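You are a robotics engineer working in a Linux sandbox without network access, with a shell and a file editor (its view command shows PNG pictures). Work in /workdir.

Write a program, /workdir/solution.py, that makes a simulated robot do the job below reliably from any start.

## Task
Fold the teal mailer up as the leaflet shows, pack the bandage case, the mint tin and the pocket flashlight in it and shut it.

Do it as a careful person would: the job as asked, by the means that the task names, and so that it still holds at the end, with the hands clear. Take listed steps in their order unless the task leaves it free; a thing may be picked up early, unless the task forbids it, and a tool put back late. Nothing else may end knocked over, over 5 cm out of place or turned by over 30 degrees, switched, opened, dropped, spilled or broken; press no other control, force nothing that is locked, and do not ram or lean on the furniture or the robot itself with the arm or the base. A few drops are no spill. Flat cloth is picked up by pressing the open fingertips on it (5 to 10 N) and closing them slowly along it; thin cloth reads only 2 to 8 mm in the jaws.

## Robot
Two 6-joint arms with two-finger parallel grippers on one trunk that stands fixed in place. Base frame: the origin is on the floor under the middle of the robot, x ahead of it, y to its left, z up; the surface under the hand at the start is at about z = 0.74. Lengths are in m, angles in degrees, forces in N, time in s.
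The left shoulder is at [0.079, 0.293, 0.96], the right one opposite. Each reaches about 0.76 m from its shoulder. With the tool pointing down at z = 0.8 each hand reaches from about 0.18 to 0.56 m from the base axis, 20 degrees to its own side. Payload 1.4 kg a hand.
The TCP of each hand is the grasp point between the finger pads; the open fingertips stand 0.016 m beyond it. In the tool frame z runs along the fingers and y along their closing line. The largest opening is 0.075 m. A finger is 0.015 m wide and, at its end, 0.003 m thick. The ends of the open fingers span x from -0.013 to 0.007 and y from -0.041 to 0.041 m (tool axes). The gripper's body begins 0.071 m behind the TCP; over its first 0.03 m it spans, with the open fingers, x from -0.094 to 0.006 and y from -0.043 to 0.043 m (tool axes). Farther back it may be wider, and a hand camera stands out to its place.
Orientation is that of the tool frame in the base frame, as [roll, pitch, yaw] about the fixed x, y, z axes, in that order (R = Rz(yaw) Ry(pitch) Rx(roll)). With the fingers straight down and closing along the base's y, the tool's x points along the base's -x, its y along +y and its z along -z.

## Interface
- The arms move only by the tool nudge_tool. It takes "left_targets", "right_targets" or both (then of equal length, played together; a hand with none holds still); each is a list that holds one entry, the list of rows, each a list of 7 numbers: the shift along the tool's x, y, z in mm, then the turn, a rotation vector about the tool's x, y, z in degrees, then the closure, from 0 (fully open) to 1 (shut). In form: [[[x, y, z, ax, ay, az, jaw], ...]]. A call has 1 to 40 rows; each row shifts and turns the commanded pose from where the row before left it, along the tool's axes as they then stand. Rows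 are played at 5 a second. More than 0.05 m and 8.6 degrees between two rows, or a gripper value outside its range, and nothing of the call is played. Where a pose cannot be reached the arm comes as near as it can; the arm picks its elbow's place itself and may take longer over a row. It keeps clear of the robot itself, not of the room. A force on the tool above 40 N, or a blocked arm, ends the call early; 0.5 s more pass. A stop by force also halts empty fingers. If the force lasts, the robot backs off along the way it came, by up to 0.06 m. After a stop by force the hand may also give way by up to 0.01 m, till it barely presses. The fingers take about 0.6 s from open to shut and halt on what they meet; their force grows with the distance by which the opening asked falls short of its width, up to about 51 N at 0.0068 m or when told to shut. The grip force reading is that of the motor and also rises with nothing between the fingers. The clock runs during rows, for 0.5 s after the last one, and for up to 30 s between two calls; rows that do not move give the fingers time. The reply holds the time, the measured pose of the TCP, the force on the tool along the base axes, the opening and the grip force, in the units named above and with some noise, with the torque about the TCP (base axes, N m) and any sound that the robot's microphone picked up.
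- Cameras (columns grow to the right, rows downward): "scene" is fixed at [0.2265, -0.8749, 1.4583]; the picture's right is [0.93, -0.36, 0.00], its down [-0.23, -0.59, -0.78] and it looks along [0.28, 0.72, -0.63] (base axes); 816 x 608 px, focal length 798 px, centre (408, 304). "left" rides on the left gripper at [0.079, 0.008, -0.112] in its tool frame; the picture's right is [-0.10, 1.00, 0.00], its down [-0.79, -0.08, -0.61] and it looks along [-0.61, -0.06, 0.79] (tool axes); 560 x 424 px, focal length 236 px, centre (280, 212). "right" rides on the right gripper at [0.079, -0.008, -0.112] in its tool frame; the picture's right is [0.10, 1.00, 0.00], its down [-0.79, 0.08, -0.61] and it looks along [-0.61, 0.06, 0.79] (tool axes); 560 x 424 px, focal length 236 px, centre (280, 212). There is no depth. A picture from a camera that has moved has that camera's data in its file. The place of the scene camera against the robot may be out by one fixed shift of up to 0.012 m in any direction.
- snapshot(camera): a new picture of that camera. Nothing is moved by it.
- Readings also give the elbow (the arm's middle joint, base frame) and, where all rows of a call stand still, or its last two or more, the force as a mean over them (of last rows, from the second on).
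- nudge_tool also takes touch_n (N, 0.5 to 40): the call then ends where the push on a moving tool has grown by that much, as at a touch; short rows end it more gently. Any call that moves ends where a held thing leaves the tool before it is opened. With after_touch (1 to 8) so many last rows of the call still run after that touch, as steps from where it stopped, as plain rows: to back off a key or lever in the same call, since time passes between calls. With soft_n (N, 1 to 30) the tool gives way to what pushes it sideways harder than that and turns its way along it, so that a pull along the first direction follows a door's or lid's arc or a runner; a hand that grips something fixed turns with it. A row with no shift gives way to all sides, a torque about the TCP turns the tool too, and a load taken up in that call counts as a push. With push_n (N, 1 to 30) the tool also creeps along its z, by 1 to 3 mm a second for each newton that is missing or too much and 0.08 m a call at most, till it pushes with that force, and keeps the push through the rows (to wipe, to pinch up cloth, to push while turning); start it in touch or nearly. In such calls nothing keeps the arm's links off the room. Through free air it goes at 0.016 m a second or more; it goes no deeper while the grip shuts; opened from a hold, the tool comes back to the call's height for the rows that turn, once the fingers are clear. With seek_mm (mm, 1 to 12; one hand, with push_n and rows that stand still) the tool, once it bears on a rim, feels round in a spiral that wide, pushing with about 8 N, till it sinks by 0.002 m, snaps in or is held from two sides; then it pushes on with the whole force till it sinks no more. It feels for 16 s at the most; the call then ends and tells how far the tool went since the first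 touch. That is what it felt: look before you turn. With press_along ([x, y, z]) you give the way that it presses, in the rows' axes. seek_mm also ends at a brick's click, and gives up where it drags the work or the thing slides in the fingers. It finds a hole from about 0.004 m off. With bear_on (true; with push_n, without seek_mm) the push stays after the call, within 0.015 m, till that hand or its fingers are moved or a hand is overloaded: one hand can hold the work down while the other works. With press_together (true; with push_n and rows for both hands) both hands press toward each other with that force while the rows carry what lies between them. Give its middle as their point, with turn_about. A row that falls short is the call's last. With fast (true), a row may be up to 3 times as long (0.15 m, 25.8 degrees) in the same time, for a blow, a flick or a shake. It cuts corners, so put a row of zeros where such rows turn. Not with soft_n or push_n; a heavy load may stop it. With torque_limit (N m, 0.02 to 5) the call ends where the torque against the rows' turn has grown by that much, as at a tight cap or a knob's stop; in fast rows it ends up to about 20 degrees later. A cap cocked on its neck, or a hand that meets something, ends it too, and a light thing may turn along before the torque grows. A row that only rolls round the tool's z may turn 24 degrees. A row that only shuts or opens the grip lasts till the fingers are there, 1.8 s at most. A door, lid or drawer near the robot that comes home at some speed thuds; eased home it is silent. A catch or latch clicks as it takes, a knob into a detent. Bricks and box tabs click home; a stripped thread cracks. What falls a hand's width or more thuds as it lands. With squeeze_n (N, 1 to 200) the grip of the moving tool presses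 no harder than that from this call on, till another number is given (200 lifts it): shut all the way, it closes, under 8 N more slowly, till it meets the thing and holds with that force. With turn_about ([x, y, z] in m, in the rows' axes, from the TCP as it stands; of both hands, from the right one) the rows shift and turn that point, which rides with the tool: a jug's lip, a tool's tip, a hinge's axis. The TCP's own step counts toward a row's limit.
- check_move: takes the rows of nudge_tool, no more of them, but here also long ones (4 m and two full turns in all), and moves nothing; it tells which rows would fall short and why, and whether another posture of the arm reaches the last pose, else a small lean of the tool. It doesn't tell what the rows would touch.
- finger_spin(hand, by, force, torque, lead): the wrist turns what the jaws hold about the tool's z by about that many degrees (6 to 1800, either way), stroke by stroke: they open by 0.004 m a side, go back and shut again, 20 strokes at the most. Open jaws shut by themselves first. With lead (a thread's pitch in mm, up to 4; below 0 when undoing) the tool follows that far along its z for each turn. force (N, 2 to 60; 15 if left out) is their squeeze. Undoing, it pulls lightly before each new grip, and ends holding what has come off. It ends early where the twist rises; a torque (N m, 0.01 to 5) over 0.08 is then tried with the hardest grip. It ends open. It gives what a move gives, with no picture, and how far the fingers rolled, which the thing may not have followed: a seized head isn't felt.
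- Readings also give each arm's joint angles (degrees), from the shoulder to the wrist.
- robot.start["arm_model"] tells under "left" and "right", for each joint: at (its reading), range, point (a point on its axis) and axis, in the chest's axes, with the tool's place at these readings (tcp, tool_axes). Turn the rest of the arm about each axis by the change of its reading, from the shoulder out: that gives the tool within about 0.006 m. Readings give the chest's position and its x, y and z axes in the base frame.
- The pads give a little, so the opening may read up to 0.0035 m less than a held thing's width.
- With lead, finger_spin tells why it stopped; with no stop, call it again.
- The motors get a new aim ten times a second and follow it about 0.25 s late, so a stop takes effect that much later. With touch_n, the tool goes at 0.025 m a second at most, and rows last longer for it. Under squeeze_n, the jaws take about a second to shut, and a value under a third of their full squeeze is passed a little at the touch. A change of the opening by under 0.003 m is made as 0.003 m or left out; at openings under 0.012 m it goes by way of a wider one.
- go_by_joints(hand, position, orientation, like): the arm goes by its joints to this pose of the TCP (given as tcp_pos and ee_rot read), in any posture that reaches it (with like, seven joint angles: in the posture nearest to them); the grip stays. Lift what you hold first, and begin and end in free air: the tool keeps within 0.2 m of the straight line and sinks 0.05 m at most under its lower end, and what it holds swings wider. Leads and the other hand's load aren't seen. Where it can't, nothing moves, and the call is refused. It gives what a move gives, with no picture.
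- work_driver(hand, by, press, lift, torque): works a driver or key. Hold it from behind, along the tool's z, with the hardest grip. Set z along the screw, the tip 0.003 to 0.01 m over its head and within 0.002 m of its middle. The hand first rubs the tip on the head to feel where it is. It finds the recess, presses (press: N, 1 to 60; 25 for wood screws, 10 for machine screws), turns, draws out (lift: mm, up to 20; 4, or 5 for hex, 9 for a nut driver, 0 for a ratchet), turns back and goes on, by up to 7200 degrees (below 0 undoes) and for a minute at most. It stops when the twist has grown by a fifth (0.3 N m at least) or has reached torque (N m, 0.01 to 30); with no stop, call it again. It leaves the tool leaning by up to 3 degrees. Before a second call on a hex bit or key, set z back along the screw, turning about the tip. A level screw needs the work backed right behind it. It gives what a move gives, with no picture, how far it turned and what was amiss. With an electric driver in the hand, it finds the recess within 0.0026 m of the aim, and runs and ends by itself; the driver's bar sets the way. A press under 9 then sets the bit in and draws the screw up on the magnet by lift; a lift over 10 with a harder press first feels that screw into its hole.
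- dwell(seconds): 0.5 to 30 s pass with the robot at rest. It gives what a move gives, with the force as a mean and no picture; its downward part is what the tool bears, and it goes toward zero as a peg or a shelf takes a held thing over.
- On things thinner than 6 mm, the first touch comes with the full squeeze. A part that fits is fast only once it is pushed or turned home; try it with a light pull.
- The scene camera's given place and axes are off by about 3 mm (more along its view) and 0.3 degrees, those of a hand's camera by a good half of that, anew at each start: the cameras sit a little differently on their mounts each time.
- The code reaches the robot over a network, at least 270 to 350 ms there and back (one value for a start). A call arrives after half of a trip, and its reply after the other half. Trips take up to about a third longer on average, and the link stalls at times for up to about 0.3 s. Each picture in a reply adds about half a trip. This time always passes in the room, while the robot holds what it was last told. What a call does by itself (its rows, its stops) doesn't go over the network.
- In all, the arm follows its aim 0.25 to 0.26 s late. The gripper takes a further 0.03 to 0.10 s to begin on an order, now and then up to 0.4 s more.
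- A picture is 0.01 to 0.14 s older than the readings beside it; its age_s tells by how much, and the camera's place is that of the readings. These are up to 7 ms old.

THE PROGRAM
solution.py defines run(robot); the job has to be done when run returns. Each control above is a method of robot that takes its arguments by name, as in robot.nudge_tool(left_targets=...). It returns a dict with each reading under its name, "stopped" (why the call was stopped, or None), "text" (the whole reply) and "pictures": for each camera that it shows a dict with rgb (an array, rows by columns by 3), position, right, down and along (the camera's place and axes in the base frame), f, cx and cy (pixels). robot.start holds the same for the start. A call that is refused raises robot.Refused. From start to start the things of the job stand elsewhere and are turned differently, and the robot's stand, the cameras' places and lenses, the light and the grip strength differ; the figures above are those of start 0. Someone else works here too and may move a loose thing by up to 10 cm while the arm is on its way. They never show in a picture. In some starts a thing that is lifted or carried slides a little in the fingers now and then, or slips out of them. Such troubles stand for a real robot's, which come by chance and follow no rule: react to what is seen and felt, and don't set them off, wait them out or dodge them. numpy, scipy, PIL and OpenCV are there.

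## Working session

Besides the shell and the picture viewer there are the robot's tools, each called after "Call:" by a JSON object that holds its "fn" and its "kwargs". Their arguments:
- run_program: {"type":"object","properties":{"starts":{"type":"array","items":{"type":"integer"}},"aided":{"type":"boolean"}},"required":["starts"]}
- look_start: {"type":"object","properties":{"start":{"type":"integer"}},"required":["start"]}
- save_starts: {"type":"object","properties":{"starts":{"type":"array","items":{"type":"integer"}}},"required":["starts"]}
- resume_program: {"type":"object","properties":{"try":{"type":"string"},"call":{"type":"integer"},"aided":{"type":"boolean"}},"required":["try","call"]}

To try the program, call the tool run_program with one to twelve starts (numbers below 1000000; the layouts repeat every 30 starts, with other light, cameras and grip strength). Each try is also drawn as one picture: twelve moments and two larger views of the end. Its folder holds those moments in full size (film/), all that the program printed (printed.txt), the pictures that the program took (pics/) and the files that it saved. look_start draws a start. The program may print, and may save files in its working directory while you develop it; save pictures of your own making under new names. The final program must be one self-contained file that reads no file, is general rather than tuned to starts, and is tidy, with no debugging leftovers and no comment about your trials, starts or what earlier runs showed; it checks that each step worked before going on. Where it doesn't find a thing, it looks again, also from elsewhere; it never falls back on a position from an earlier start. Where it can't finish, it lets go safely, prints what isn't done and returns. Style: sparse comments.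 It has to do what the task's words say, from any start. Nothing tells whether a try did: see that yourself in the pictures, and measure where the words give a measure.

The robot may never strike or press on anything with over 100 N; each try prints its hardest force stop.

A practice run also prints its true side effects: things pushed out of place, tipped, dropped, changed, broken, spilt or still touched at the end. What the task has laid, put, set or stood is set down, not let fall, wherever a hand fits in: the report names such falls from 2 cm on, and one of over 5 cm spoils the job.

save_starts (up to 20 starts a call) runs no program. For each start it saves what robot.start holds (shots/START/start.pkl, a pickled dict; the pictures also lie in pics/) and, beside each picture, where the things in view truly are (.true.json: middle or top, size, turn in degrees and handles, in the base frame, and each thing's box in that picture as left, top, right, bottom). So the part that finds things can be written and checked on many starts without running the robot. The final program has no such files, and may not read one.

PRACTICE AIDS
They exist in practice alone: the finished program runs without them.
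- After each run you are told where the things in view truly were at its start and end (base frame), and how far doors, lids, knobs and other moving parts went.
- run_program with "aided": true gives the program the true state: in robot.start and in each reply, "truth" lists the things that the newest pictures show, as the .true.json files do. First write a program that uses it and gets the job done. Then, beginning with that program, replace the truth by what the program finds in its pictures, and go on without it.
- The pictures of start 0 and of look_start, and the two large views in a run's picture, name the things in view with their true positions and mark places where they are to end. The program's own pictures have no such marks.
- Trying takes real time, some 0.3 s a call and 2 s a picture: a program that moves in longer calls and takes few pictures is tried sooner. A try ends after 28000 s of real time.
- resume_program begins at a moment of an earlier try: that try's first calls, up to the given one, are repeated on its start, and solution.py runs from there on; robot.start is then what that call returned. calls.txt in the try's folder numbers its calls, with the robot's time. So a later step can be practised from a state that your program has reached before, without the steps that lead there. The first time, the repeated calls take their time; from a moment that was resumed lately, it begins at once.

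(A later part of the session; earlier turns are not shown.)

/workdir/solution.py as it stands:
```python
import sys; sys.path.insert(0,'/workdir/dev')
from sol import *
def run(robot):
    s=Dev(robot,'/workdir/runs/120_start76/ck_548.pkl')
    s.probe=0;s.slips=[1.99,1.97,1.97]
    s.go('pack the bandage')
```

```bash
cd /workdir; cat src/e_items.py
```

```text
SLOTS={'bandage case':7,'mint tin':-50,'pocket flashlight':57}
FINGER=np.array([(6,0,16),(-4,2.5,16),(-25,6,-8),(6,6,-8),(-50,13,-30),(6,13,-30),(-94,21,-52),(-44,24,-60),(6,24,-60)])
BODY=np.vstack([grid((-94,-44,6),(-43,0,43),(-95,-71)),grid((-80,-10),(-32,32),(-200,-140)),grid((40,76,100),(-18,18),(-133,-109))])
def hand_points(goal):
    finger=FINGER+V(0,(1-goal.jaw)*37.5,0);return np.vstack([BODY,finger,finger*V(1,-1,1)])@goal.R.T+goal.p
def nearest(A,B): return np.linalg.norm(A[:,None]-B,axis=-1).min(initial=999)
def slant_at(x): return -9*np.sign(x)*(abs(x)>30)
def level(a): return V(*ray(a),0)
def item_points(item,pose): return posed(border(rectangle(ITEMS[item][1]/2,ITEMS[item][2]/2,ITEM_HEIGHT),14)[0],pose)
class Grip:
    """A hold on an item: the fingers lean along it by tilt and across it by slant; turn is from its long side."""
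    def __init__(s,turn,tilt,slant=0): s.turn,s.tilt,s.slant=turn,tilt,slant
    def at(s,pose,up=0,jaw=1,press=0,slant=None):
        ahead=level(pose[2]+s.turn);slant=s.slant if slant is None else slant
        along=(ahead*sind(s.tilt)-UP*cosd(s.tilt))*cosd(slant)+np.cross(UP,ahead)*sind(slant)
        return aim(posed((0,0,up),pose)-6*ahead,along,ahead,jaw,F=-press*UP)
class Packer(Folder):
    """Finding, moving and packing the items."""
    def leaflet_gap(s,X):
        Q=(X-posed((0,0,0),s.leaflet))@Rz(s.leaflet[2]);x,y,z=np.moveaxis(Q,-1,0)
        d=np.stack([-x,x-424,z*cosd(60)-y*sind(60),y-160])
        return (np.linalg.norm(np.maximum(d,0),axis=0)+np.minimum(d.max(0),0)).min(-1)
    def room(s,h,goal,item=None):
        """The least of a goal's margins to the joints' limits, the robot, the table and the things on it."""
        P=hand_points(goal)
        card=card_points(s.angles());things=[posed(card[card[:,2]>8],s.box())]+[item_points(*other) for other in s.items.items() if other[0]!=item]
        return min(2*s.margin(h,goal)-4,np.minimum(np.maximum(P[:,0]-166,P[:,2]-872),P[:,0]-130).min(),P[:len(BODY),2].min()-TABLE-8,s.leaflet_gap(P)-20,nearest(P,np.vstack(things))-14)
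    def hand_for(s,item): return 'left' if s.items[item][1]>s.box()[1] else 'right'
    def best_grip(s,h,item,packing,spare=0):
        pose=s.items[item];turns=(0,180) if packing or ITEMS[item][1]>62 else (0,90,180,270)
        grips=[Grip(turn,tilt,slant) for turn in turns for tilt in((26,) if packing else(-25,-10,10,26,42)) for slant in(0,-12,12)]
        def score(grip):
            room=min(s.room(h,grip.at(pose,up,0),item) for up in(0,105 if packing else 55))
            return min(room,20)-abs(grip.slant)/2-abs(grip.tilt-15)/10-grip.turn%180/30 if room>spare else -99
        score,grip=max(((score(grip),grip) for grip in grips),key=lambda pair:pair[0])
        return grip if score>-99 else None
    def lookout(s,h,x,y,yaw,jaw=1): return Goal((x,-y*SIDE[h],TABLE+240),Rz(yaw*SIDE[h])@DOWN,jaw)
    def hunt(s,names,views=()):
        """Look for items from one place after another until each shows well; failing that, take its best sighting."""
        best=dict.fromkeys(names,.5)
        for place in(None,(300,290,0,0),(330,380,25),(330,200,-35,0),(400,300,0),(270,420,-20,0),(300,130,0),(260,330,60,0)):
            if place:
                s.move({h:[s.goal(h).slack().but(UP*max(0,TABLE+200-s.goal(h).p[2])),s.lookout(h,*place)] for h in HANDS},step=45);views=s.look(*CAMERAS)
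            for item in names:
                pose,score=find_item(views,item);s.log('  item',item,pose,float(score),s.item_error(item,pose))
                if score>best[item]: best[item],s.items[item]=score,pose
            names=[item for item in names if best[item]<.72]
            if not names: return
        lost=[item for item in names if best[item]==.5]
        if lost: raise Trouble('cannot find the '+' or the '.join(lost))
    def travel(s,h,goal,height,**options):
        now=s.goal(h).slack();top=TABLE+height
        s.move({h:[now.but(UP*max(0,top-now.tip()[2])),goal.but(UP*max(0,top-goal.tip()[2])),goal]},step=40,**options)
    def sight(s,h,item,hover):
        """Bring the hand over an item and look again until it lies where it is expected."""
        for _ in range(4):
            before=s.items[item];s.travel(h,hover(),120);views=s.look(h,search=False);pose,score=find_item(views,item);s.log('  sight',item,pose,float(score),s.item_error(item,pose))
            if score<.55: s.hunt([item]);pose=s.items[item]
            pose[2]=before[2]+wrap(pose[2]-before[2],180);s.items[item]=pose
            if norm(pose-before)<22: return s.travel(h,hover(),120) if score<.55 else None
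        raise Trouble(f'cannot get a good look at the {item}')
    def pick(s,h,item,packing):
        def hover():
            s.grip=s.best_grip(h,item,packing)
            if s.grip is None: raise Trouble(f'no grip on the {item}')
            return s.grip.at(s.items[item],55,0)
        s.sight(h,item,hover);s.grasp(h,item,s.grip,s.items[item]);return s.grip
    def grasp(s,h,item,grip,pose,play=26):
        width=ITEMS[item][1 if grip.turn%180 else 2];jaw=max(0,1-(width+play)/75)
        s.move({h:[grip.at(pose,25,jaw)]});s.settle(h,2.5);s.move({h:[grip.at(pose,up,jaw) for up in(16,10,6,3,1)]+[grip.at(pose,0,jaw,2)]},hold=1);s.log('  down',grip.__dict__,s.lag(h),s.force(h))
        if s.lag(h)[2]<-19: raise Trouble(f'a finger stands on the {item}')
        s.move({h:[grip.at(pose,0,1-width/75,1),grip.at(pose)]},hold=2,squeeze_n=22)
        if abs(s.opening(h)-width)>7: s.log('  width',s.opening(h));raise Trouble(f'missed the {item}')
        s.move({h:[grip.at(pose,12),grip.at(pose,28)]},step=12,carrying=True);s.log('  picked',s.opening(h),s.lag(h),s.item_error(item,pose))
    def set_back(s,h,item,grip):
        """If the hand still holds the item, return it to where it lay."""
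        if s.goal(h).jaw==1 and s.opening(h)>12: s.travel(h,grip.at(s.items[item],40),105);s.put(h,item,grip,s.items[item])
    def put(s,h,item,grip,pose,slant=None,floor=0):
        def P(up,jaw=1,press=0): return grip.at(pose,floor+up,jaw,press,slant)
        width=s.opening(h)
        if width<12: raise Trouble(f'lost the {item}')
        s.move({h:[P(24)]},step=20);s.settle(h,2,3);s.move({h:[P(8),P(3),P(0,press=3)]},step=8,hold=1);s.log('  put',s.lag(h),s.force(h),s.opening(h))
        if s.lag(h)[2]<-34: raise Trouble(f'the {item} caught on something')
        jaw=1-(width+9)/75;s.move({h:[P(0,jaw,1),P(0,jaw),P(0,jaw),P(20,jaw)]},step=10);s.move({h:[P(110,jaw)]});s.items[item]=V(*pose)
    def pull(s,h,item):
        """Draw an item that is out of reach nearer with the fingertips."""
        base=s.chain[h].points[0]
        def P(up,tilt,roll,back=0,F=(0,0,0)):
            ahead=level(heading(s.items[item][:2]-base[:2]));plate=ahead*cosd(tilt)+UP*sind(tilt)
            plate=plate*cosd(roll)+np.cross(UP,ahead)*sind(roll)
            return aim(posed((0,0,ITEM_HEIGHT+up),s.items[item])-ahead*(back+6),ahead*sind(tilt)-UP*cosd(tilt),plate,F=F)
        def stance():
            for option in grid(range(10,76,5),(0,-60,60,-90,90)):
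                if min(s.room(h,P(up,*option),item) for up in(-4,30))>2: return option
            raise Trouble(f'cannot reach the {item}')
        s.sight(h,item,lambda:P(30,*stance(),back=25).but(jaw=0));option=stance();ahead=unit(V(*s.items[item][:2]-base[:2],0))
        back=np.clip(norm(s.items[item][:2]-base[:2])-430,-120,170);F=-5*UP-2.5*ahead*np.sign(back);s.log('  pull',option,back)
        s.move({h:[P(25,*option),P(12,*option)]});s.settle(h,2.5)
        s.move({h:[P(6,*option),P(2,*option),P(0,*option),P(0,*option,F=-5*UP),P(0,*option,5*np.sign(back),F),P(0,*option,back,F),P(0,*option,back),P(50,*option,back)]},step=12)
        s.items[item]=s.items[item]-V(*ahead[:2]*back,0)
    def free_spot(s,h,item,busy):
        spots=grid(np.arange(340,560,15),np.arange(150,545,15)*-SIDE[h],[TABLE]);out=spots-s.chain[h].points[0]
        gaps=[np.linalg.norm(spots[:,None]-busy,axis=-1).min(1)-25-ITEMS[item][1]/2,s.leaflet_gap(spots[:,None])-110,490-np.hypot(*out[:,:2].T)]
        gaps+=[np.hypot(*(spots[:,:2]-pose[:2]).T)-100 for other,pose in s.items.items() if other!=item]
        i=(np.minimum(np.min(gaps,0),10)-np.hypot(*(spots[:,:2]-s.items[item][:2]).T)/25).argmax()
        return V(*spots[i,:2],heading(out[i]))
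    def shift(s,item,busy):
        """Move an item to a free place where it is easy to pick up."""
        h=s.hand_for(item)
        if s.best_grip(h,item,False) is None: s.pull(h,item);s.sight(h,item,lambda:Grip(0,26).at((*s.items[item][:2],0),70,0));return
        grip=s.pick(h,item,False);spot=s.free_spot(h,item,busy)-V(0,0,grip.turn);s.log('  spot',spot)
        try: s.move({h:[grip.at(spot,30)]},step=25,carrying=True);s.put(h,item,grip,spot)
        except Trouble: s.set_back(h,item,grip);raise
    def see_inside(s,h,item):
        """Note the item as packed if the hand's camera shows it on the box's floor."""
        view=s.look(h)[0];_,length,width=ITEMS[item]
        for hull in view.blobs(item):
            P=(np.array([view.ground(pixel,14) for pixel in hull[:,0]])-posed((0,0,0),s.box()))@Rz(s.box()[2]);share=cv2.contourArea(np.float32(P[:,:2]))/length/width
            s.log('  inside',P.mean(0),share)
            if share>.55 and(abs(P.mean(0)[:2])<(90,48)).all(): s.packed.add(item);s.items.pop(item,None)
        return item in s.packed
    def look_inside(s,item):
        for h in HANDS:
            s.park();s.travel(h,s.at(h,(35,-20,125),lean(20),jaw=0),125)
            if s.see_inside(h,item): return h
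    def straighten(s,h,item):
        """An item that has slipped into the box is set down in its place, if the fingers fit round it."""
        pose,score=find_item(s.look(h),item)
        if score<.25: return
        x,y=(pose-s.box())[:2]@Rz(s.box()[2])[:2,:2];skew=wrap(pose[2]-s.box()[2]-90,180);s.log('  straighten',V(x,y,skew),float(score))
        if abs(x)+ITEMS[item][2]/2>84 or abs(y)>22 or abs(skew)>25: return
        grip=Grip(0,26,slant_at(x));pose[2]=s.box()[2]+90+skew;s.move({h:[grip.at(pose,up,1-(ITEMS[item][2]+14)/75) for up in(110,70)]});s.glance(h)
        s.grasp(h,item,grip,pose,14);s.put(h,item,grip,V(*posed((SLOTS[item],2,0),s.box())[:2],s.box()[2]+90),slant_at(SLOTS[item]),CARD)
    def pack(s,item):
        h=s.hand_for(item);grip=s.pick(h,item,True);slant=slant_at(SLOTS[item])
        def slot(x=SLOTS[item],y=2): return V(*posed((x,y,0),s.box())[:2],s.box()[2]+90-grip.turn)
        way=[grip.at(s.items[item],105),grip.at(slot(235*SIDE[h],-15),105,slant=0),grip.at(slot(y=-8),100,slant=slant)]
        try:
            s.move({h:way},step=25,carrying=True);s.glance(h);s.move({h:[grip.at(slot(),80,slant=slant)]},carrying=True)
            s.put(h,item,grip,slot(),slant,CARD)
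        except Trouble: s.set_back(h,item,grip);raise
        if not s.see_inside(h,item): raise Trouble(f'the {item} is not in the box')
```

```bash
cd /workdir; cat runs/123_start76/log.txt | head -90; cat src/f_job.py
```

```text
== pack the bandage case 548 cpu0
CK 548 pack the bandage case 727s
look 550 sight 37.9% (401,30,-90)  | T+15,-9,-1
  sight bandage case (406,443,22) 0.853 T+20,-14,-2 z0
  down {'turn': 0, 'tilt': 26, 'slant': 0} (1,1,-4) (-0,-2,11)
  picked 51.5 (3,1,1) T+17,-13,-2 z19 tilt1
INJECT slip 1.99
TROUBLE the held thing left the tool
look 561 see_inside 0.5% (401,30,-90)  | T+15,-9,-1
  inside (-1,-1,14) 0.778
look 562 straighten 0.4% (401,30,-90)  | T+15,-9,-1
  straighten (-1,-14,-0) 0.448
look 565 glance 0.4% (401,30,-90)  | T+15,-9,-1
  down {'turn': 0, 'tilt': 26, 'slant': np.float64(0.0)} (-1,2,-6) (-2,1,6)
  picked 51.5 (0,-3,3) T+15,-5,-2 z19 tilt1
  put (1,-0,-3) (-0,-1,8) 51.5
look 579 see_inside 0.5% (401,30,-90)  | T+15,-9,-1
  inside (13,4,14) 0.935
look 583 achieve 0.1% (401,30,-90)  | T+15,-9,-1
== pack the mint tin 583 cpu2
CK 583 pack the mint tin 798s
look 585 sight 0.0% (401,30,-90)  | T+15,-9,-1
  sight mint tin (490,385,-44) 0.878 T+24,-13,-2 z0
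look 587 sight 0.0% (401,30,-90)  | T+15,-9,-1
  sight mint tin (489,386,-44) 0.861 T+25,-14,-2 z0
  down {'turn': 0, 'tilt': 26, 'slant': 0} (-0,-1,-4) (-1,-1,7)
  picked 41.4 (3,1,4) T+22,-14,-2 z17 tilt1
INJECT slip 1.97
TROUBLE the held thing left the tool
look 598 see_inside 0.5% (401,30,-90)  | T+15,-9,-1
  inside (-56,-0,14) 0.807
look 599 straighten 0.5% (401,30,-90)  | T+15,-9,-1
  straighten (-57,1,-0) 0.387
look 602 glance 0.1% (401,30,-90)  | T+15,-9,-1
  down {'turn': 0, 'tilt': 26, 'slant': np.float64(9.0)} (-1,2,-11) (-2,2,10)
  picked 42.5 (3,-0,5) T+2,-8,-3 z14 tilt2
  put (3,-0,-7) (-4,4,11) 42.5
look 614 see_inside 0.5% (401,30,-90)  | T+15,-7,-1
  inside (-50,1,14) 0.763
look 618 achieve 0.1% (401,30,-90)  | T+15,-7,-1
== pack the pocket flashlight 618 cpu3
CK 618 pack the pocket flashlight 869s
look 620 sight 25.9% (401,30,-90)  | T+15,-7,-1
  sight pocket flashlight (341,-275,-64) 0.939 T+10,-8,-1 z0
  down {'turn': 0, 'tilt': 26, 'slant': 0} (-0,-0,-3) (-0,0,7)
  picked 27.4 (-2,0,-0) T+10,-9,-1 z25
INJECT slip 1.97
TROUBLE the held thing left the tool
look 633 see_inside 0.5% (401,30,-90)  | T+15,-7,-1
  inside (72,-6,14) 1.24
  inside (-25,-33,14) 0.0268
  inside (-86,-33,14) 0.0174
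  inside (-114,-32,14) 0.0191
look 634 straighten 0.5% (401,30,-90)  | T+15,-7,-1
  straighten (80,-12,78) 0.516
look 637 see_inside 0.5% (401,30,-90)  | T+15,-7,-1
  inside (69,-6,14) 1.25
  inside (-41,-32,14) 0.0487
  inside (-90,-32,14) 0.0226
  inside (-113,-31,14) 0.0208
look 641 achieve 0.1% (401,30,-90)  | T+15,-7,-1
== fold the right wing 641 cpu5
CK 641 fold the right wing 924s
look 644 glance 0.1% (401,31,-90)  | T+15,-8,-1
  wall 9.0 (2,-1,2) | T+15,-9,-1
look 651 carry 0.3% (417,1,-102)  | T+14,-8,-2
  searched 0.066 0.0711 (414,4,-103)
look 655 glance 6.6% (416,2,-103)  | T+13,-8,-1
  follow (133,30,122) (-0,6,3) 33.8 | T+10,-8,-2 BW=91 L=5 RLW=25
  follow (117,24,127) (0,-3,-2) 55.1 | T+9,-8,-3 t1 RLW=41
  follow (94,24,128) (-0,-6,-3) 55.4 | T+9,-8,-3 t1 RLW=82
  follow (93,19,125) (1,-1,0) 55.4 | T+9,-8,-3 t1 L=2 RLW=86
  follow (68,12,123) (2,11,2) 45.7 | T+10,-8,-2 L=-1 RLW=119
  follow (68,22,126) (3,1,-1) 45.7 | T+10,-8,-2 RLW=124
  flat 7.6 | T+11,-8,-2 RLW=172
look 670 achieve 0.0% (415,2,-103) rw=90 | T+12,-8,-2 RLW=90
== fold the left wing 670 cpu6
CK 670 fold the left wing 975s
look 673 glance 0.1% (415,3,-103)  | T+12,-9,-2
  wall 9.0 (1,1,1) | T+11,-11,-1
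look 678 carry 0.6% (416,-1,-79)  | T+14,-9,-2
look 682 glance 0.1% (416,-1,-80)  | T+15,-10,-1
  follow (-134,28,120) (0,7,5) 33.5 | T+11,-9,-0 LLW=32 L=4
  follow (-133,32,121) (-0,3,4) 33.8 | T+11,-9,-0 LLW=29
  follow (-117,27,128) (-0,-7,-3) 54.4 | T+11,-9,+1 t1 LLW=45
  follow (-117,25,127) (-0,-5,-2) 54.4 | T+11,-9,+1 L=7
  follow (-91,14,124) (-2,3,1) 54.7 | T+12,-9,-0 LLW=95 L=1
  follow (-67,15,125) (-4,8,0) 45.7 | T+13,-10,-1 LLW=123
  follow (-67,21,126) (-4,1,-1) 45.7 | T+13,-10,-1 LLW=126
  flat 8.3 | T+13,-10,-1 LLW=172
FOOTPRINT=np.c_[np.vstack([edge[0][::3] for edge in EDGES.values()]),np.zeros(sum(len(edge[0][::3]) for edge in EDGES.values()))]
SIDE_WORK=np.array([(x*side,y,z) for side in(-1,1) for x,y,z in((245,92,0),(262,178,70),(205,178,70),(338,5,0),(355,100,70),(295,5,0),(205,92,0))])
FRONT_WORK=np.array([(35,-170,0),(35,-215,0)])
PRESS_POINTS={'left outer':[(-140,0)],'right outer':[(140,0)],'front':[(0,-100),(60,-100),(-60,-100)],'lid':[(0,180)],
    **{f'{h} {name}':[(side*x,y)] for h,side in SIDE.items() for name,x,y in(('back ear',125,95),('front ear',125,-95),('wing',120,195))}}
class Job(Packer):
    def survey(s):
        """Find the blank, the leaflet and the items."""
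        s.items={};s.packed=set();start=s.x.copy(),s.P.copy()
        for place in((300,290,0),(330,200,25),(300,380,-10),(260,330,60)):
            s.x,s.P=(part.copy() for part in start);s.move({h:[s.lookout(h,*place)] for h in HANDS},step=45);views=[s.view(name) for name in CAMERAS]
            pose,scores=seek(views,'card',blank_shape(),(420,0,0),(260,320,180),(20,20,8));s.doubt('box',(8,8,3),pose);s.log('blank',pose,scores*100)
            if scores.max()<.4: continue
            s.refine(views,(30,20,12,8,5,3,3))
            s.leaflet,scores=seek(views,'print',leaflet_shape(),(720,-200,-90),(324,324,50),(12,12,5));s.log('leaflet',s.leaflet,scores*100);s.show(views)
            if scores.max()>.4 and s.stray(views)<.1: break
        else: raise Trouble('cannot find the mailer and its leaflet')
        s.edge=table_edge(views);s.locate_leaflet();s.hunt(list(ITEMS),views)
    def locate_leaflet(s):
        middle=posed((140,40,0),s.leaflet);h='left' if middle[1]>0 else 'right';tip=V(350,-150*SIDE[h],TABLE+230);ahead=level(heading(middle-tip))
        s.move({h:[aim(tip,ahead*.6-UP,ahead,0)]},step=45)
        fits=[seek([view],'print',leaflet_shape(),s.leaflet,(96,96,16),(8,8,4)) for view in s.look('scene',h)]
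        s.leaflet=max(fits,key=lambda fit:fit[1][0])[0];s.log('leaflet',*[x for fit in fits for x in(fit[0],fit[1]*100)])
    def choose_poses(s):
        """Where the front wall is folded and where the rest: near the middle, but clear of the leaflet."""
        def best(poses,ideal,shape):
            return min(poses,key=lambda p:norm((p-ideal)*V(1,1,5))+8*max(0,26-s.leaflet_gap(posed(shape,p))))
        x=max(420,s.edge+153);s.front_pose=best(grid([x],range(0,151,10),range(-96,-73,2)),V(x,0,-90),FOOTPRINT)
        s.side_pose=best(grid(range(355,386,10),range(0,111,10),(-94,-90,-86)),V(385,0,-90),np.vstack([FOOTPRINT,SIDE_WORK]));s.log('poses',s.edge,s.front_pose,s.side_pose)
    def route(s,start,target):
        """Poses from start to target, bowed so that the blank keeps off the leaflet and within reach."""
        shift=V(*(target-start)[:2],wrap(target[2]-start[2]));u=np.linspace(0,1,max(5,int(abs(shift[2])/7)))[:,None]
        def cost(route):
            gaps=np.array([s.leaflet_gap(posed(FOOTPRINT,pose)) for pose in route])
            return np.sum(np.maximum(0,24-gaps)**2+np.maximum(0,abs(route[:,0]-400)-60)**2/9)/len(route)
        routes=[(start+shift*u+V(*bow,0)*np.sin(np.pi*u),norm(bow)) for bow in grid(range(-120,61,20),range(-60,121,20))]
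        return min(routes,key=lambda pair:cost(pair[0])+pair[1]/8)[0]
    def press_point(s,h,tip,F=(0,0,0)):
        out=tip-s.chain[h].points[0];tilt=np.interp(norm(out[:2]),(430,570),(0,.65))
        return aim(tip,level(heading(out))*tilt+V(0,.17*SIDE[h],-1),level(20*SIDE[h]),F=F)
    def stroke(s,route):
        """Both hands press on the blank and slide it along a part of a route."""
        panels=frames(s.angles());points=[(*p,CARD) for name,spots in PRESS_POINTS.items() for p in spots if panels[name][0][2,2]>cosd(12)]
        tracks=np.array([posed(points,pose) for pose in route]).swapaxes(0,1)
        def margin(pair):
            left,right=tracks[list(pair)];reach=max(np.hypot(*(t-s.chain[h].points[0])[:,:2].T).max() for h,t in zip(HANDS,(left,right)))
            return min((left-right)[:,1].min()-170,min(left[:,0].min(),right[:,0].min())-s.edge-25,570-reach,40)+10*(pair==(0,1))
        pair=max(np.ndindex(len(points),len(points)),key=margin);s.log('  stroke',pair,margin(pair),route[0],route[-1]);tracks=dict(zip(HANDS,tracks[list(pair)]))
        before=s.box();s.move({h:[s.goal(h).but(UP*max(0,TABLE+110-s.goal(h).p[2])),s.press_point(h,t[0]+UP*90)] for h,t in tracks.items()},step=45);s.look(*HANDS)
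        if norm(s.box()-before)>15: return
        s.move({h:[s.press_point(h,t[0]+UP*up) for up in(20,10,4,0)]+[s.press_point(h,t[0],-5*UP)] for h,t in tracks.items()},step=20)
        s.move({h:[s.press_point(h,tip,3.3*v/(norm(v)+.5)-5*UP) for tip,v in zip(t,np.gradient(t,axis=0))] for h,t in tracks.items()},step=15,turn=4)
        s.log('  slid',*[s.lag(h) for h in HANDS]);s.move({h:[s.press_point(h,t[-1]+UP*up) for up in(0,20,90)] for h,t in tracks.items()},step=20)
        s.doubt('box',(10,10,4),route[-1]);s.look(*CAMERAS)
    def drag(s,target,tolerance=(7,9,3)):
        for _ in range(14):
            if (abs(s.off(target))<tolerance).all(): return
            route=s.route(s.box(),target);turn=abs(route[-1,2]-route[0,2])
            s.stroke(route[:int(np.ceil(len(route)/np.ceil(turn/45+.01)))])
        raise Trouble('cannot slide the blank into place')
    def busy(s):
        """Points of the table that the blank or the fingers will pass over."""
        poses=[*s.route(s.box(),s.front_pose),*s.route(s.front_pose,s.side_pose)]
        wings=[(side*155+70*cosd(a),61+70*sind(a),0) for side in(-1,1) for a in range(0,360,30)]
        places=[posed(FOOTPRINT[::2],pose) for pose in poses]+[posed(FRONT_WORK,s.front_pose),posed(np.vstack([SIDE_WORK[SIDE_WORK[:,2]==0],wings]),s.side_pose)]
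        return np.vstack(places)
    def in_the_way(s,item,busy):
        return nearest(item_points(item,s.items[item])*V(1,1,0),busy*V(1,1,0))<20 or s.best_grip(s.hand_for(item),item,True,7) is None
    def withdraw(s):
        """The working hand leaves first, then the one that holds the card down."""
        for h in sorted(HANDS,key=lambda h:h in s.held):
            with suppress(Trouble): s.back_off(h)
    def achieve(s,what,step,done,creases=(),tries=3):
        """Do a step, look at the result, and do it again until it shows."""
        for _ in range(tries):
            if done(): return
            s.check(what)
            try: step()
            except Trouble as trouble: s.log('TROUBLE',str(trouble)[:50],s.ang());s.withdraw()
            s.park();s.views=s.look(*CAMERAS,creases=creases)
        if not done(): raise Trouble(f'could not {what}')
    def clear_table(s):
        busy=s.busy()
        for item in sorted(ITEMS,key=lambda item:s.items[item][0]):
            def step():
                try: s.shift(item,busy)
                except Trouble: s.withdraw();s.hunt([item]);raise
            s.achieve(f'move the {item} aside',step,lambda:not s.in_the_way(item,busy),tries=5)
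    def fold_at(s,pose,creases,step,least,watch=(),tries=4):
        def placed_step(): s.drag(pose,(12,14,5) if pose is s.front_pose else (22,22,7));step()
        s.achieve(f'fold the {creases[0]}',placed_step,lambda:sum(map(s.angle,creases))>least,(*creases,*watch),tries)
    def erect(s):
        s.drag(s.side_pose,(22,22,7));s.check('erect');s.close_sides();s.park();s.look(*CAMERAS)
    def pack_item(s,item):
        def step():
            try:
                if s.best_grip(s.hand_for(item),item,True): s.pack(item)
                else: s.shift(item,posed(grid(range(-200,201,20),range(-80,141,20),[0]),s.box()))
            except Trouble as trouble:
                s.log('TROUBLE',str(trouble)[:50]);s.withdraw();h=s.look_inside(item)
                if not h: return s.hunt([item])
                s.packed.remove(item)
                try: s.straighten(h,item)
                except Trouble as trouble: s.log('TROUBLE',str(trouble)[:50]);s.withdraw()
                if not s.look_inside(item): s.hunt([item])
        s.achieve(f'pack the {item}',step,lambda:item in s.packed,tries=7)
    def steps(s):
        yield 'find the things',s.survey
        yield 'choose a place to work',s.choose_poses
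        yield 'clear the place',s.clear_table
        yield 'place the blank',lambda:s.achieve('place the blank',lambda:s.drag(s.front_pose),lambda:(abs(s.off(s.front_pose))<(7,9,3)).all())
        yield 'fold the front wall',lambda:s.fold_at(s.front_pose,['front'],s.fold_front,85,[h+' front ear' for h in HANDS],7)
        yield 'shift the blank',lambda:s.achieve('shift the blank',lambda:s.drag(s.side_pose),lambda:(abs(s.off(s.side_pose))<(7,9,3)).all())
        for h in HANDS: yield f'fold the {h} front ear',lambda:s.fold_at(s.side_pose,[h+' front ear'],lambda:s.fold_front_ear(h),72)
        for h in HANDS: yield f'fold the {h} back ear',lambda:s.fold_at(s.side_pose,[h+' back ear'],lambda:s.fold_back_ear(h),72)
        for h in HANDS: yield f'curl the {h} side',lambda:s.fold_at(s.side_pose,[h+' inner',h+' top'],lambda:s.curl_side(h),11)
        yield 'close the sides',s.erect
        for item in SLOTS: yield f'pack the {item}',lambda:s.pack_item(item)
        for h in WING_POSE: yield f'fold the {h} wing',lambda:s.achieve(f'fold the {h} wing',lambda:s.fold_wing(h),lambda:s.angle(h+' wing')>75,(h+' wing',))
        yield 'fold the tuck',lambda:s.achieve('fold the tuck',lambda:s.backed('right',s.crease_tuck),lambda:s.angle('tuck')>42,['lid'])
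        yield 'shut the lid',lambda:s.achieve('shut the lid',lambda:s.backed('right',s.shut_lid),lambda:s.pressed and s.angle('lid')>83,['lid'],4)
def run(robot):
    job=Job(robot);steps=job.steps()
    for name,step in steps:
        try: step()
        except Trouble as trouble:
            job.withdraw();print(f'Stopped: {trouble}. Not done:',', '.join([name]+[later for later,_ in steps]));return
    print('The mailer is folded, packed and shut.')
```

```bash
cd /workdir; cat src/c_bot.py; cat tmp/final.py; cat tmp/rs
```

```text
STIFFNESS=np.radians([80,80,80,10,10,10.])*1000
FRICTION=V(.28,.65,.55,.35,.42,.38)
SIZES={'left':6,'right':6,'box':3,'scene':6,'left mount':3,'right mount':3,**dict.fromkeys(CREASES,1)}
AT={name:np.arange(end-size,end) for (name,size),end in zip(SIZES.items(),np.cumsum(list(SIZES.values())))}
CAMERAS=('scene',*HANDS)
class Trouble(Exception):
    """A step didn't go as planned."""
class Goal:
    """True pose of the TCP, jaw closure, the force to put on the work and the tool point that puts it."""
    def __init__(s,p,R,jaw,F=(0,0,0),point=(0,0,16)): s.p=V(*p);s.R=R;s.jaw=jaw;s.F=V(*F);s.point=V(*point)
    def tip(s): return s.p+s.R@s.point
    def toward(s,other,u):
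        R=s.R@rv(logR(s.R.T@other.R)*u);point=s.point+(other.point-s.point)*u
        return Goal(s.tip()+(other.tip()-s.tip())*u-R@point,R,s.jaw+(other.jaw-s.jaw)*u,s.F+(other.F-s.F)*u,point)
    def but(s,shift=(0,0,0),jaw=None,F=None): return Goal(s.p+shift,s.R,s.jaw if jaw is None else jaw,s.F if F is None else F,s.point)
    def slack(s): return s.but(F=(0,0,0))
def aim(tip,along,plate,jaw=1,finger=None,F=(0,0,0),depth=16):
    """Goal with the fingers along one direction and their plates toward another; finger picks one of the two tips."""
    z=unit(along);x=unit(z*(plate@z)-plate);R=np.stack([x,np.cross(z,x),z],1)
    point=V(0,0 if finger is None else np.sign(finger@R[:,1])*(1-jaw)*37.5,depth)
    return Goal(tip-R@point,R,jaw,F,point)
class Command:
    """What an arm was last told: pose, joint angles, the way friction acts, a correction, and the goal behind it."""
    def __init__(s,pose,q,drag,trim,goal): s.pose,s.q,s.drag,s.trim,s.goal=pose,q,drag,trim,goal
class Bot:
    """Moves the soft arms to true poses, and tracks joint errors, cameras, box and creases in one Kalman filter."""
    def __init__(s,robot):
        s.robot=robot;s.last=robot.start;s.clicks=0;s.leaflet=None;s.held={};s.cmd={};s.adrift=set()
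        s.white={name:white_level(picture) for name,picture in robot.start['pictures'].items()}
        s.chain={h:Chain(robot.start['arm_model'][h],V(*s.last['chest position'])*1000) for h in HANDS}
        s.x=np.zeros(sum(SIZES.values()));s.P=np.eye(len(s.x))*.1;s.doubt('scene',(8,8,8,0,0,0))
        for h in HANDS: s.doubt(h,(1,1.5,2,2.5,1.5,2));s.doubt(h+' mount',1.5);s.resync(h,1-s.opening(h)/75)
    def call(s,control,**arguments):
        try: reply=getattr(s.robot,control)(**arguments)
        except s.robot.Refused as error: raise Trouble(str(error)) from error
        if 'left_tcp_pos' in reply: s.last=reply
        s.clicks+=str(reply.get('heard','')).count('click')
        return reply
    def reading(s,h): return V(*s.last[h+'_tcp_pos'])*1000,Rotation.from_euler('xyz',s.last[h+'_ee_rot'],degrees=True).as_matrix()
    def joints(s,h): return s.chain[h].solve(*s.reading(h),V(*s.last[h+'_joint angles'])[Chain.MOVING])[0]
    def true(s,h): return s.chain[h].pose(s.joints(h)+s.x[AT[h]])
    def force(s,h): return V(*s.last.get(h+'_mean force',s.last[h+'_contact_force']))
    def opening(s,h): return s.last[h+'_opening']*1000
    def goal(s,h): return s.cmd[h].goal
    def lag(s,h): p,R=s.true(h);return s.goal(h).tip()-p-R@s.goal(h).point
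    def box(s): return s.x[AT['box']]
    def off(s,target): return V(*(s.box()-target)[:2],wrap(s.box()[2]-target[2]))
    def angle(s,crease): return s.x[AT[crease][0]]
    def angles(s): return dict(zip(CREASES,s.x[-len(CREASES):]))
    def tip_in_box(s,h): return (s.goal(h).tip()-s.lag(h)-posed((0,0,0),s.box()))@Rz(s.box()[2])
    def resync(s,h,jaw): s.cmd[h]=Command(s.reading(h),s.joints(h),np.zeros(6),np.zeros(6),Goal(*s.true(h),jaw))
    def doubt(s,name,sigma,value=None):
        i=AT[name]
        if value is not None: s.x[i]=value;s.P[i,:]=0;s.P[:,i]=0
        s.P[i,i]+=np.square(sigma)
    def at(s,h,point,along=(0,0,-1),plate=(0,1,0),jaw=1,finger=None,F=(0,0,0),depth=16):
        """Goal in the box's frame, written for the right hand and mirrored for the left."""
        M=Rz(s.box()[2])*V(SIDE[h],1,1)
        return aim(posed((0,0,0),s.box())+M@point,M@along,M@plate,jaw,None if finger is None else M@finger,M@F,depth)
    def margin(s,h,goal):
        """Degrees that the joints have to spare at a goal; below zero where it is out of reach."""
        chain=s.chain[h];q,error=chain.solve(goal.p,goal.R,V(-heading(goal.p-chain.points[0]),25,85,65,90,0))
        return min(chain.margin(q),q[2]-28)-10*error
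    def command(s,h,before,goal):
        """Aim beyond the goal by what the joints give under its force and their friction."""
        chain,offset=s.chain[h],s.x[AT[h]];q=chain.nearest(goal.p,goal.R,before.q+offset)-offset
        drag=np.clip(before.drag+(q-before.q)/.25,-1,1);trim=before.trim*np.exp(-np.abs(q-before.q).max()/15)
        J=chain.jacobian(q+offset)[2];torque=np.degrees(J[:3].T@goal.F)+J[3:].T@np.cross(goal.R@goal.point,goal.F)
        told=q+torque/STIFFNESS+drag*FRICTION+trim
        s.log_limit(h,told,goal)
        return Command(chain.pose(np.clip(told,chain.range[:,0]+1,chain.range[:,1]-1)),q,drag,trim,goal)
    def plan(s,ways,step,turn):
        """One command per row and hand, the hands keeping pace from goal to goal."""
        plans={h:[s.cmd[h]] for h in ways}
        for i in range(max(map(len,ways.values()))):
            legs={h:(plans[h][-1].goal,way[min(i,len(way)-1)]) for h,way in ways.items()}
            n=max(max(norm(b.p-a.p)/step,norm(logR(a.R.T@b.R))/turn,norm(b.F-a.F)/4,abs(b.jaw-a.jaw)*3,1) for a,b in legs.values());n=int(np.ceil(n-1e-6))
            for k in range(n):
                new={h:s.command(h,plans[h][-1],a.toward(b,(k+1)/n)) for h,(a,b) in legs.items()};old={h:plans[h][-1].pose for h in ways}
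                shifts={h:(c.pose[0]-old[h][0],logR(old[h][1].T@c.pose[1])) for h,c in new.items()}
                m=int(max(max(norm(d)/48,norm(w)/8.4) for d,w in shifts.values()))+1
                for h,c in new.items():
                    for u in np.arange(1,m+1)/m: plans[h].append(Command((old[h][0]+shifts[h][0]*u,old[h][1]@rv(shifts[h][1]*u)),c.q,c.drag,c.trim,c.goal))
        return plans
    def move(s,ways,step=30,turn=7,hold=0,carrying=False,resumes=5,**options):
        """Take the hands through their goals. Card that leaves the fingers ends the move only when carrying."""
        plans={h:plan+plan[-1:]*hold for h,plan in s.plan(ways,step,turn).items()}
        def row(a,b):
            (p0,R0),(p1,R1)=a.pose,b.pose
            return np.r_[R0.T@(p1-p0),logR(R0.T@R1),np.clip(b.goal.jaw,0,1)].round(5).tolist()
        for first in range(0,max(map(len,plans.values()))-1,40):
            parts={h:plan[first:first+41] for h,plan in plans.items()}
            reply=s.call('nudge_tool',**{h+'_targets':[list(map(row,part,part[1:]))] for h,part in parts.items()},**options)
            short={h:str(v) for h in ways for k,v in reply.items() if k.startswith(h+' hand out of reach')};stop=reply['stopped'] or ''
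            last=min(map(int,re.findall(r'row (\d+)',' '.join([stop,*short.values()]))),default=40)
            idle={h:[s.goal(h)] for h in HANDS if stop and h not in ways}
            for h,part in parts.items():
                s.cmd[h]=part[min(last,len(part)-1)];s.doubt(h,.05+.25*np.minimum(np.abs(s.cmd[h].q-part[0].q)/10,1))
            for h in HANDS if stop else short: s.resync(h,s.goal(h).jaw);s.adrift.add(h)
            if not stop and not short: continue
            misses=re.findall(r'short by ([\d.]+) m and ([\d.]+)',' '.join(short.values()))
            if stop and(carrying or 'held thing left' not in stop): raise Trouble(stop)
            if not resumes or any(float(m)>.015 or float(a)>15 for m,a in misses): raise Trouble('a pose is out of reach')
            rest={h:[c.goal for c in plan[first+last+1:] or plan[-1:]*bool(stop)] for h,plan in plans.items()}
            return s.move({**rest,**idle},step,turn,0,carrying,resumes-1,**options) if all(rest.values()) else None
    def anchor(s,h):
        """A stop leaves the commanded pose uncertain; in free air, an absolute move makes it known again."""
        if h not in s.adrift: return
        p,R=s.cmd[h].pose;s.adrift.remove(h);s.log('  anchor',h,s.lag(h))
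        s.call('go_by_joints',hand=h,position=(p/1000).tolist(),orientation=Rotation.from_matrix(R).as_euler('xyz',degrees=True).tolist(),like=list(s.last[h+'_joint angles']))
    def settle(s,h,tolerance=1.,tries=2):
        for _ in range(tries):
            if norm(s.lag(h))<=tolerance: return
            c=s.cmd[h];error=c.q-s.joints(h);c.trim=c.trim+np.clip(error,-1,1)*.7;c.drag=np.clip(c.drag+error/1.2,-1,1)
            s.move({h:[c.goal]})
    def view(s,name):
        view=View(name,s.call('snapshot',camera=name)['pictures'][name],s.white[name])
        if name in HANDS:
            view.q=s.joints(name);p,R=s.chain[name].pose(view.q);view.p0=R.T@(view.p0-p);view.R0=R.T@view.R0
        view.R,view.p=s.camera(view,s.x);return view
    def camera(s,view,x):
        error=x[AT[view.name]]
        if view.name=='scene': return rv(error[3:])@view.R0,view.p0+error[:3]
        p,R=s.chain[view.name].pose(view.q+error);return R@view.R0,p+R@(view.p0+x[AT[view.name+' mount']])
    def from_box(s,view,x):
        R,p=s.camera(view,x);B=Rz(x[AT['box']][2]);return B.T@R,B.T@(p-posed((0,0,0),x[AT['box']]))
    def match(s,view,x,radius):
        """Distances in pixels from the expected silhouette to the edges seen, and how they change with the state."""
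        def angles(x): return dict(zip(CREASES,x[-len(CREASES):]))
        names,flat,pixels,normals=outline(view,s.from_box(view,x),angles(x));offsets,found=find_edges(view,pixels,normals,radius)
        names,flat,normals,pixels=names[found],flat[found],normals[found],(pixels+offsets[:,None]*normals)[found];X=fold(names,flat,angles(x))
        def errors(y,X): return ((view.project(X,s.from_box(view,y))[0]-pixels)*normals).sum(1)
        error=errors(x,X);J=np.zeros((len(error),len(x)))
        for name in('box',view.name,view.name+' mount',*CREASES):
            for i in AT.get(name,()):
                y=x.copy();y[i]+=.02;J[:,i]=(errors(y,fold(names,flat,angles(y)) if name in CREASES else X)-error)/.02
        return error,J
    def refine(s,views,radii=(16,10,6,4,3,3)):
        x=s.x.copy();prior=np.linalg.inv(s.P)
        for radius in radii:
            error,J=map(np.concatenate,zip(*(s.match(view,x,radius) for view in views)));dx=0*x
            for scale in(radius/2,radius/4,radius/5):
                weight=1/(1+((error+J@dx)/scale)**2)**2/max(1.2,radius/2.5)**2
                H=J.T@(J*weight[:,None])+prior;dx=-np.linalg.solve(H,J.T@(weight*error)+prior@(x-s.x))
            x+=dx
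        s.x,s.P=x,np.linalg.inv(H)
        for view in views: view.R,view.p=s.camera(view,x)
    def card_evidence(s,view):
        """Evidence for card at half size, without the leaflet's teal drawings."""
        evidence=cv2.resize(view.evidence('card')[1:-1,1:-1],(round(view.w/2),round(view.h/2)),interpolation=cv2.INTER_AREA)
        if s.leaflet is not None:
            pixels,depth=view.project(posed(on_leaflet(np.linspace(20,420,9),np.linspace(0,300,7)),s.leaflet))
            if (depth>60).sum()>2: cv2.fillConvexPoly(evidence,cv2.convexHull(np.int32(pixels[depth>60]/2)),0)
        return evidence
    def stray(s,views):
        """Share of the teal in the views that lies off the expected card."""
        seen=off=0
        for view in views:
            teal=s.card_evidence(view)>.7;mask=silhouette(view,s.from_box(view,s.x),s.angles(),.5)[0]
            seen+=teal.sum();off+=(teal&(cv2.dilate(mask,np.ones((5,5),np.uint8))==0)).sum()
        return off/(seen+200)
    def scan(s,views,crease):
        """Try all angles of a crease, and take another than the expected one where the views speak for it."""
        seen=[(view,s.from_box(view,s.x),s.card_evidence(view)) for view in views];now=s.angles()
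        def score(choice): return sum((silhouette(view,pose,{**now,**choice},.5)[0]*e).sum()/200 for view,pose,e in seen)
        def change(choice): return max(abs(a-now[name]) for name,a in choice.items())
        best=max(choices(crease),key=lambda choice:score(choice)-change(choice)/60)
        if change(best)>8 and score(best)-score({})>.4:
            s.log('  scan',crease,now[crease],V(*best.values()),score(best)-score({}))
            for name,a in best.items(): s.doubt(name,5,a)
    def search(s,views):
        s.doubt('box',(8,8,3),seek(views,'card',weighted(card_points(s.angles(),40)),s.box(),(120,120,30),(12,12,5),pull=.0005)[0])
    def look(s,*cameras,creases=(),search=True):
        """Update the filter from new pictures. Where they don't fit it, search for the box and the named creases."""
        views=[s.view(name) for name in cameras];before=s.x.copy(),s.P.copy();s.refine(views);stray=s.stray(views)
        if search and stray>.012:
            first=s.x,s.P;s.x,s.P=before;s.search(views)
            for crease in creases: s.scan(views,crease)
            s.refine(views);s.log('  searched',stray,s.stray(views),s.box())
            if s.stray(views)>.7*stray: s.x,s.P=first
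        for view in views: view.R,view.p=s.camera(view,s.x)
        known=s.angles()
        for crease in creases: s.scan(views,crease)
        if known!=s.angles(): s.refine(views)
        s.show(views)
        return views
"""src/?_*.py -> one tidy file"""
import ast,glob,io,sys,tokenize,re
W=120
HEAD='''"""Fold the teal mailer, pack three things in it and shut it.

Lengths are in mm, angles in degrees, forces in N. In the box's frame X points right, Y toward the lid and Z up.
"""
'''
class Strip(ast.NodeTransformer):
    def visit_Expr(s,n):
        f=getattr(n.value,'func',None)
        if isinstance(f,ast.Attribute) and isinstance(f.value,ast.Name) and f.value.id=='s' and f.attr in('log','check','show','log_limit','peek'): return None
        return s.generic_visit(n)
    def visit_Name(s,n):
        if n.id=='s': n.id='self'
        return n
    def visit_arg(s,n):
        if n.arg=='s': n.arg='self'
        return n
    def visit_If(s,n):
        s.generic_visit(n);return n if n.body else None
    def visit_ExceptHandler(s,n):
        s.generic_visit(n)
        if n.name and not any(isinstance(x,ast.Name) and x.id==n.name for x in ast.walk(n)): n.name=None
        return n
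def toks(text):
    out=[];depth=0;fs=0
    try:
        for t in tokenize.generate_tokens(io.StringIO('('+text+')').readline):
            if t.type==tokenize.FSTRING_START: fs+=1
            if t.type==tokenize.FSTRING_END: fs-=1;continue
            if fs or not t.string: continue
            if t.type==tokenize.OP and t.string in ')]}': depth-=1
            out.append((t.string,t.start[1]-1,depth-1,t.type))
            if t.type==tokenize.OP and t.string in '([{': depth+=1
    except (tokenize.TokenError,SyntaxError): pass
    return [t for t in out if 0<=t[1]<len(text)]
def cuts(text):
    T=[t for t in toks(text) if t[2]==0];words=[t[0] for t in T]
    if 'for' in words:
        i=words.index('for');return [t[1] for t in T[i:] if t[0] in('for','if')]
    lam=False;c=[]
    for t in T:
        if t[0]=='lambda': lam=True
        if t[0]==':': lam=False
        if t[0]==',' and not lam and t[1]+2<len(text): c.append(t[1]+2)
    if c: return c
    for group in(('if','else'),('or',),('and',),('<','>','<=','>=','!=','=='),('&','|'),('+','-')):
        c=[t[1] for t in T if t[0] in group and t[1]>0 and text[t[1]-1]==' ' and text[t[1]+len(t[0])]==' ']
        if c: return c
    return []
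def pairs(text):
    T=toks(text);st=[];out=[]
    for w,i,d,k in T:
        if k==tokenize.OP and d==0 and w in'([{': st.append(i)
        if k==tokenize.OP and d==0 and w in')]}' and st: out.append((st.pop(),i))
    return out
def fill(text,ind):
    if len(text)+ind<=W: return [' '*ind+text]
    c=cuts(text)
    if not c: return split(text,ind)
    parts=[text[a:b].strip() for a,b in zip([0]+c,c+[len(text)])];lines=[];cur=''
    for p in parts:
        if cur and ind+len(cur)+1+len(p)>W: lines.append(cur);cur=p
        else: cur=(cur+' '+p).strip()
    lines.append(cur)
    return [x for l in lines for x in(fill(l,ind) if l.count(' for ')==0 and not l.endswith(',') and l!=text else split(l,ind))]
def split(text,ind):
    if len(text)+ind<=W: return [' '*ind+text]
    P=[(a,b) for a,b in pairs(text) if b-a>1 and a+ind<W and len(text)-b+ind<=W]
    if not P: return [' '*ind+text]
    a,b=max(P,key=lambda p:p[1]-p[0]);inner=text[a+1:b]
    while inner[0] in'([{' and pairs(inner)==[(0,len(inner)-1)] and len(inner)+ind+4>W: a+=1;b-=1;inner=text[a+1:b]
    return [' '*ind+text[:a+1]]+fill(inner,ind+4)+[' '*ind+text[b:]]
def statement(line):
    text=line.strip();ind=len(line)-len(line.lstrip())
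    if len(line)<=W or text.startswith('"""'): return [line]
    m=re.match(r'(return |yield |if |elif |[\w\.\[\]\', ]+ [-+*&]?= )(.*?)(:?)$',text)
    if m and cuts(m[2]) and not text.startswith(('def ','for ')): return [' '*ind+m[1]+'(']+fill(m[2],ind+4)+[' '*ind+')'+m[3]]
    return split(text,ind)
def bare(line):
    m=re.match(r'(\s*(?:return |yield |[\w\.\[\]\', ]+ = ))(\(.*\))$',line)
    if m and pairs(m[2])==[(0,len(m[2])-1)] and len(line)-2<=W and not any(t[0]=='for' and t[2]==0 for t in toks(m[2][1:-1])) and m[2][-2] not in',(' and not m[1].strip(' =').isupper(): return m[1]+m[2][1:-1]
    return line
def build():
    tree=Strip().visit(ast.parse(''.join(open(f).read().rstrip('\n')+'\n' for f in sorted(glob.glob('/workdir/src/?_*.py')))))
    out=HEAD;prev='import'
    for node in tree.body:
        kind='def' if isinstance(node,(ast.FunctionDef,ast.ClassDef)) else 'import' if isinstance(node,(ast.Import,ast.ImportFrom)) else 'const'
        gap='\n\n' if 'def' in(kind,prev) else '\n' if kind!=prev else ''
        lines=[x for l in ast.unparse(node).split('\n') for x in statement(bare(l))]
        out+=gap+'\n'.join(lines)+'\n';prev=kind
    out=re.sub(r'(def [^\n]*:\n)\n( +def )',r'\1\2',out).replace('import suppress\n','import suppress\n\n')
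    out=re.sub(r'(?<=\d)e-0(\d)',r'e-\1',out)
    same=ast.dump(ast.Module(ast.parse(out).body[1:],[]))==ast.dump(ast.parse(ast.unparse(tree)))
    assert same,'formatting changed the code'
    return out
if __name__=='__main__':
    out=build();open(sys.argv[1] if len(sys.argv)>1 else '/workdir/solution.py','w').write(out)
    print(out.count('\n'),'lines;',sum(len(l)>W for l in out.split('\n')),'too long')
#!/bin/bash
# [PRE='python stmts on s'] rs run call first [last]  -> solution.py that resumes; rs alone -> whole run
cd /workdir; python3 tmp/build.py
if [ -z "$1" ]; then a="Dev(robot)";b="${2:+None,'$2'}"; else d=$(ls -d /workdir/runs/$1*|tail -1); a="Dev(robot,'$d/ck_$(printf %03d $2).pkl')";b="'$3'${4:+,'$4'}"; fi
printf "import sys; sys.path.insert(0,'/workdir/dev')\nfrom sol import *\ndef run(robot):\n    s=$a\n    ${PRE:-pass}\n    s.go($b)\n" > solution.py
```

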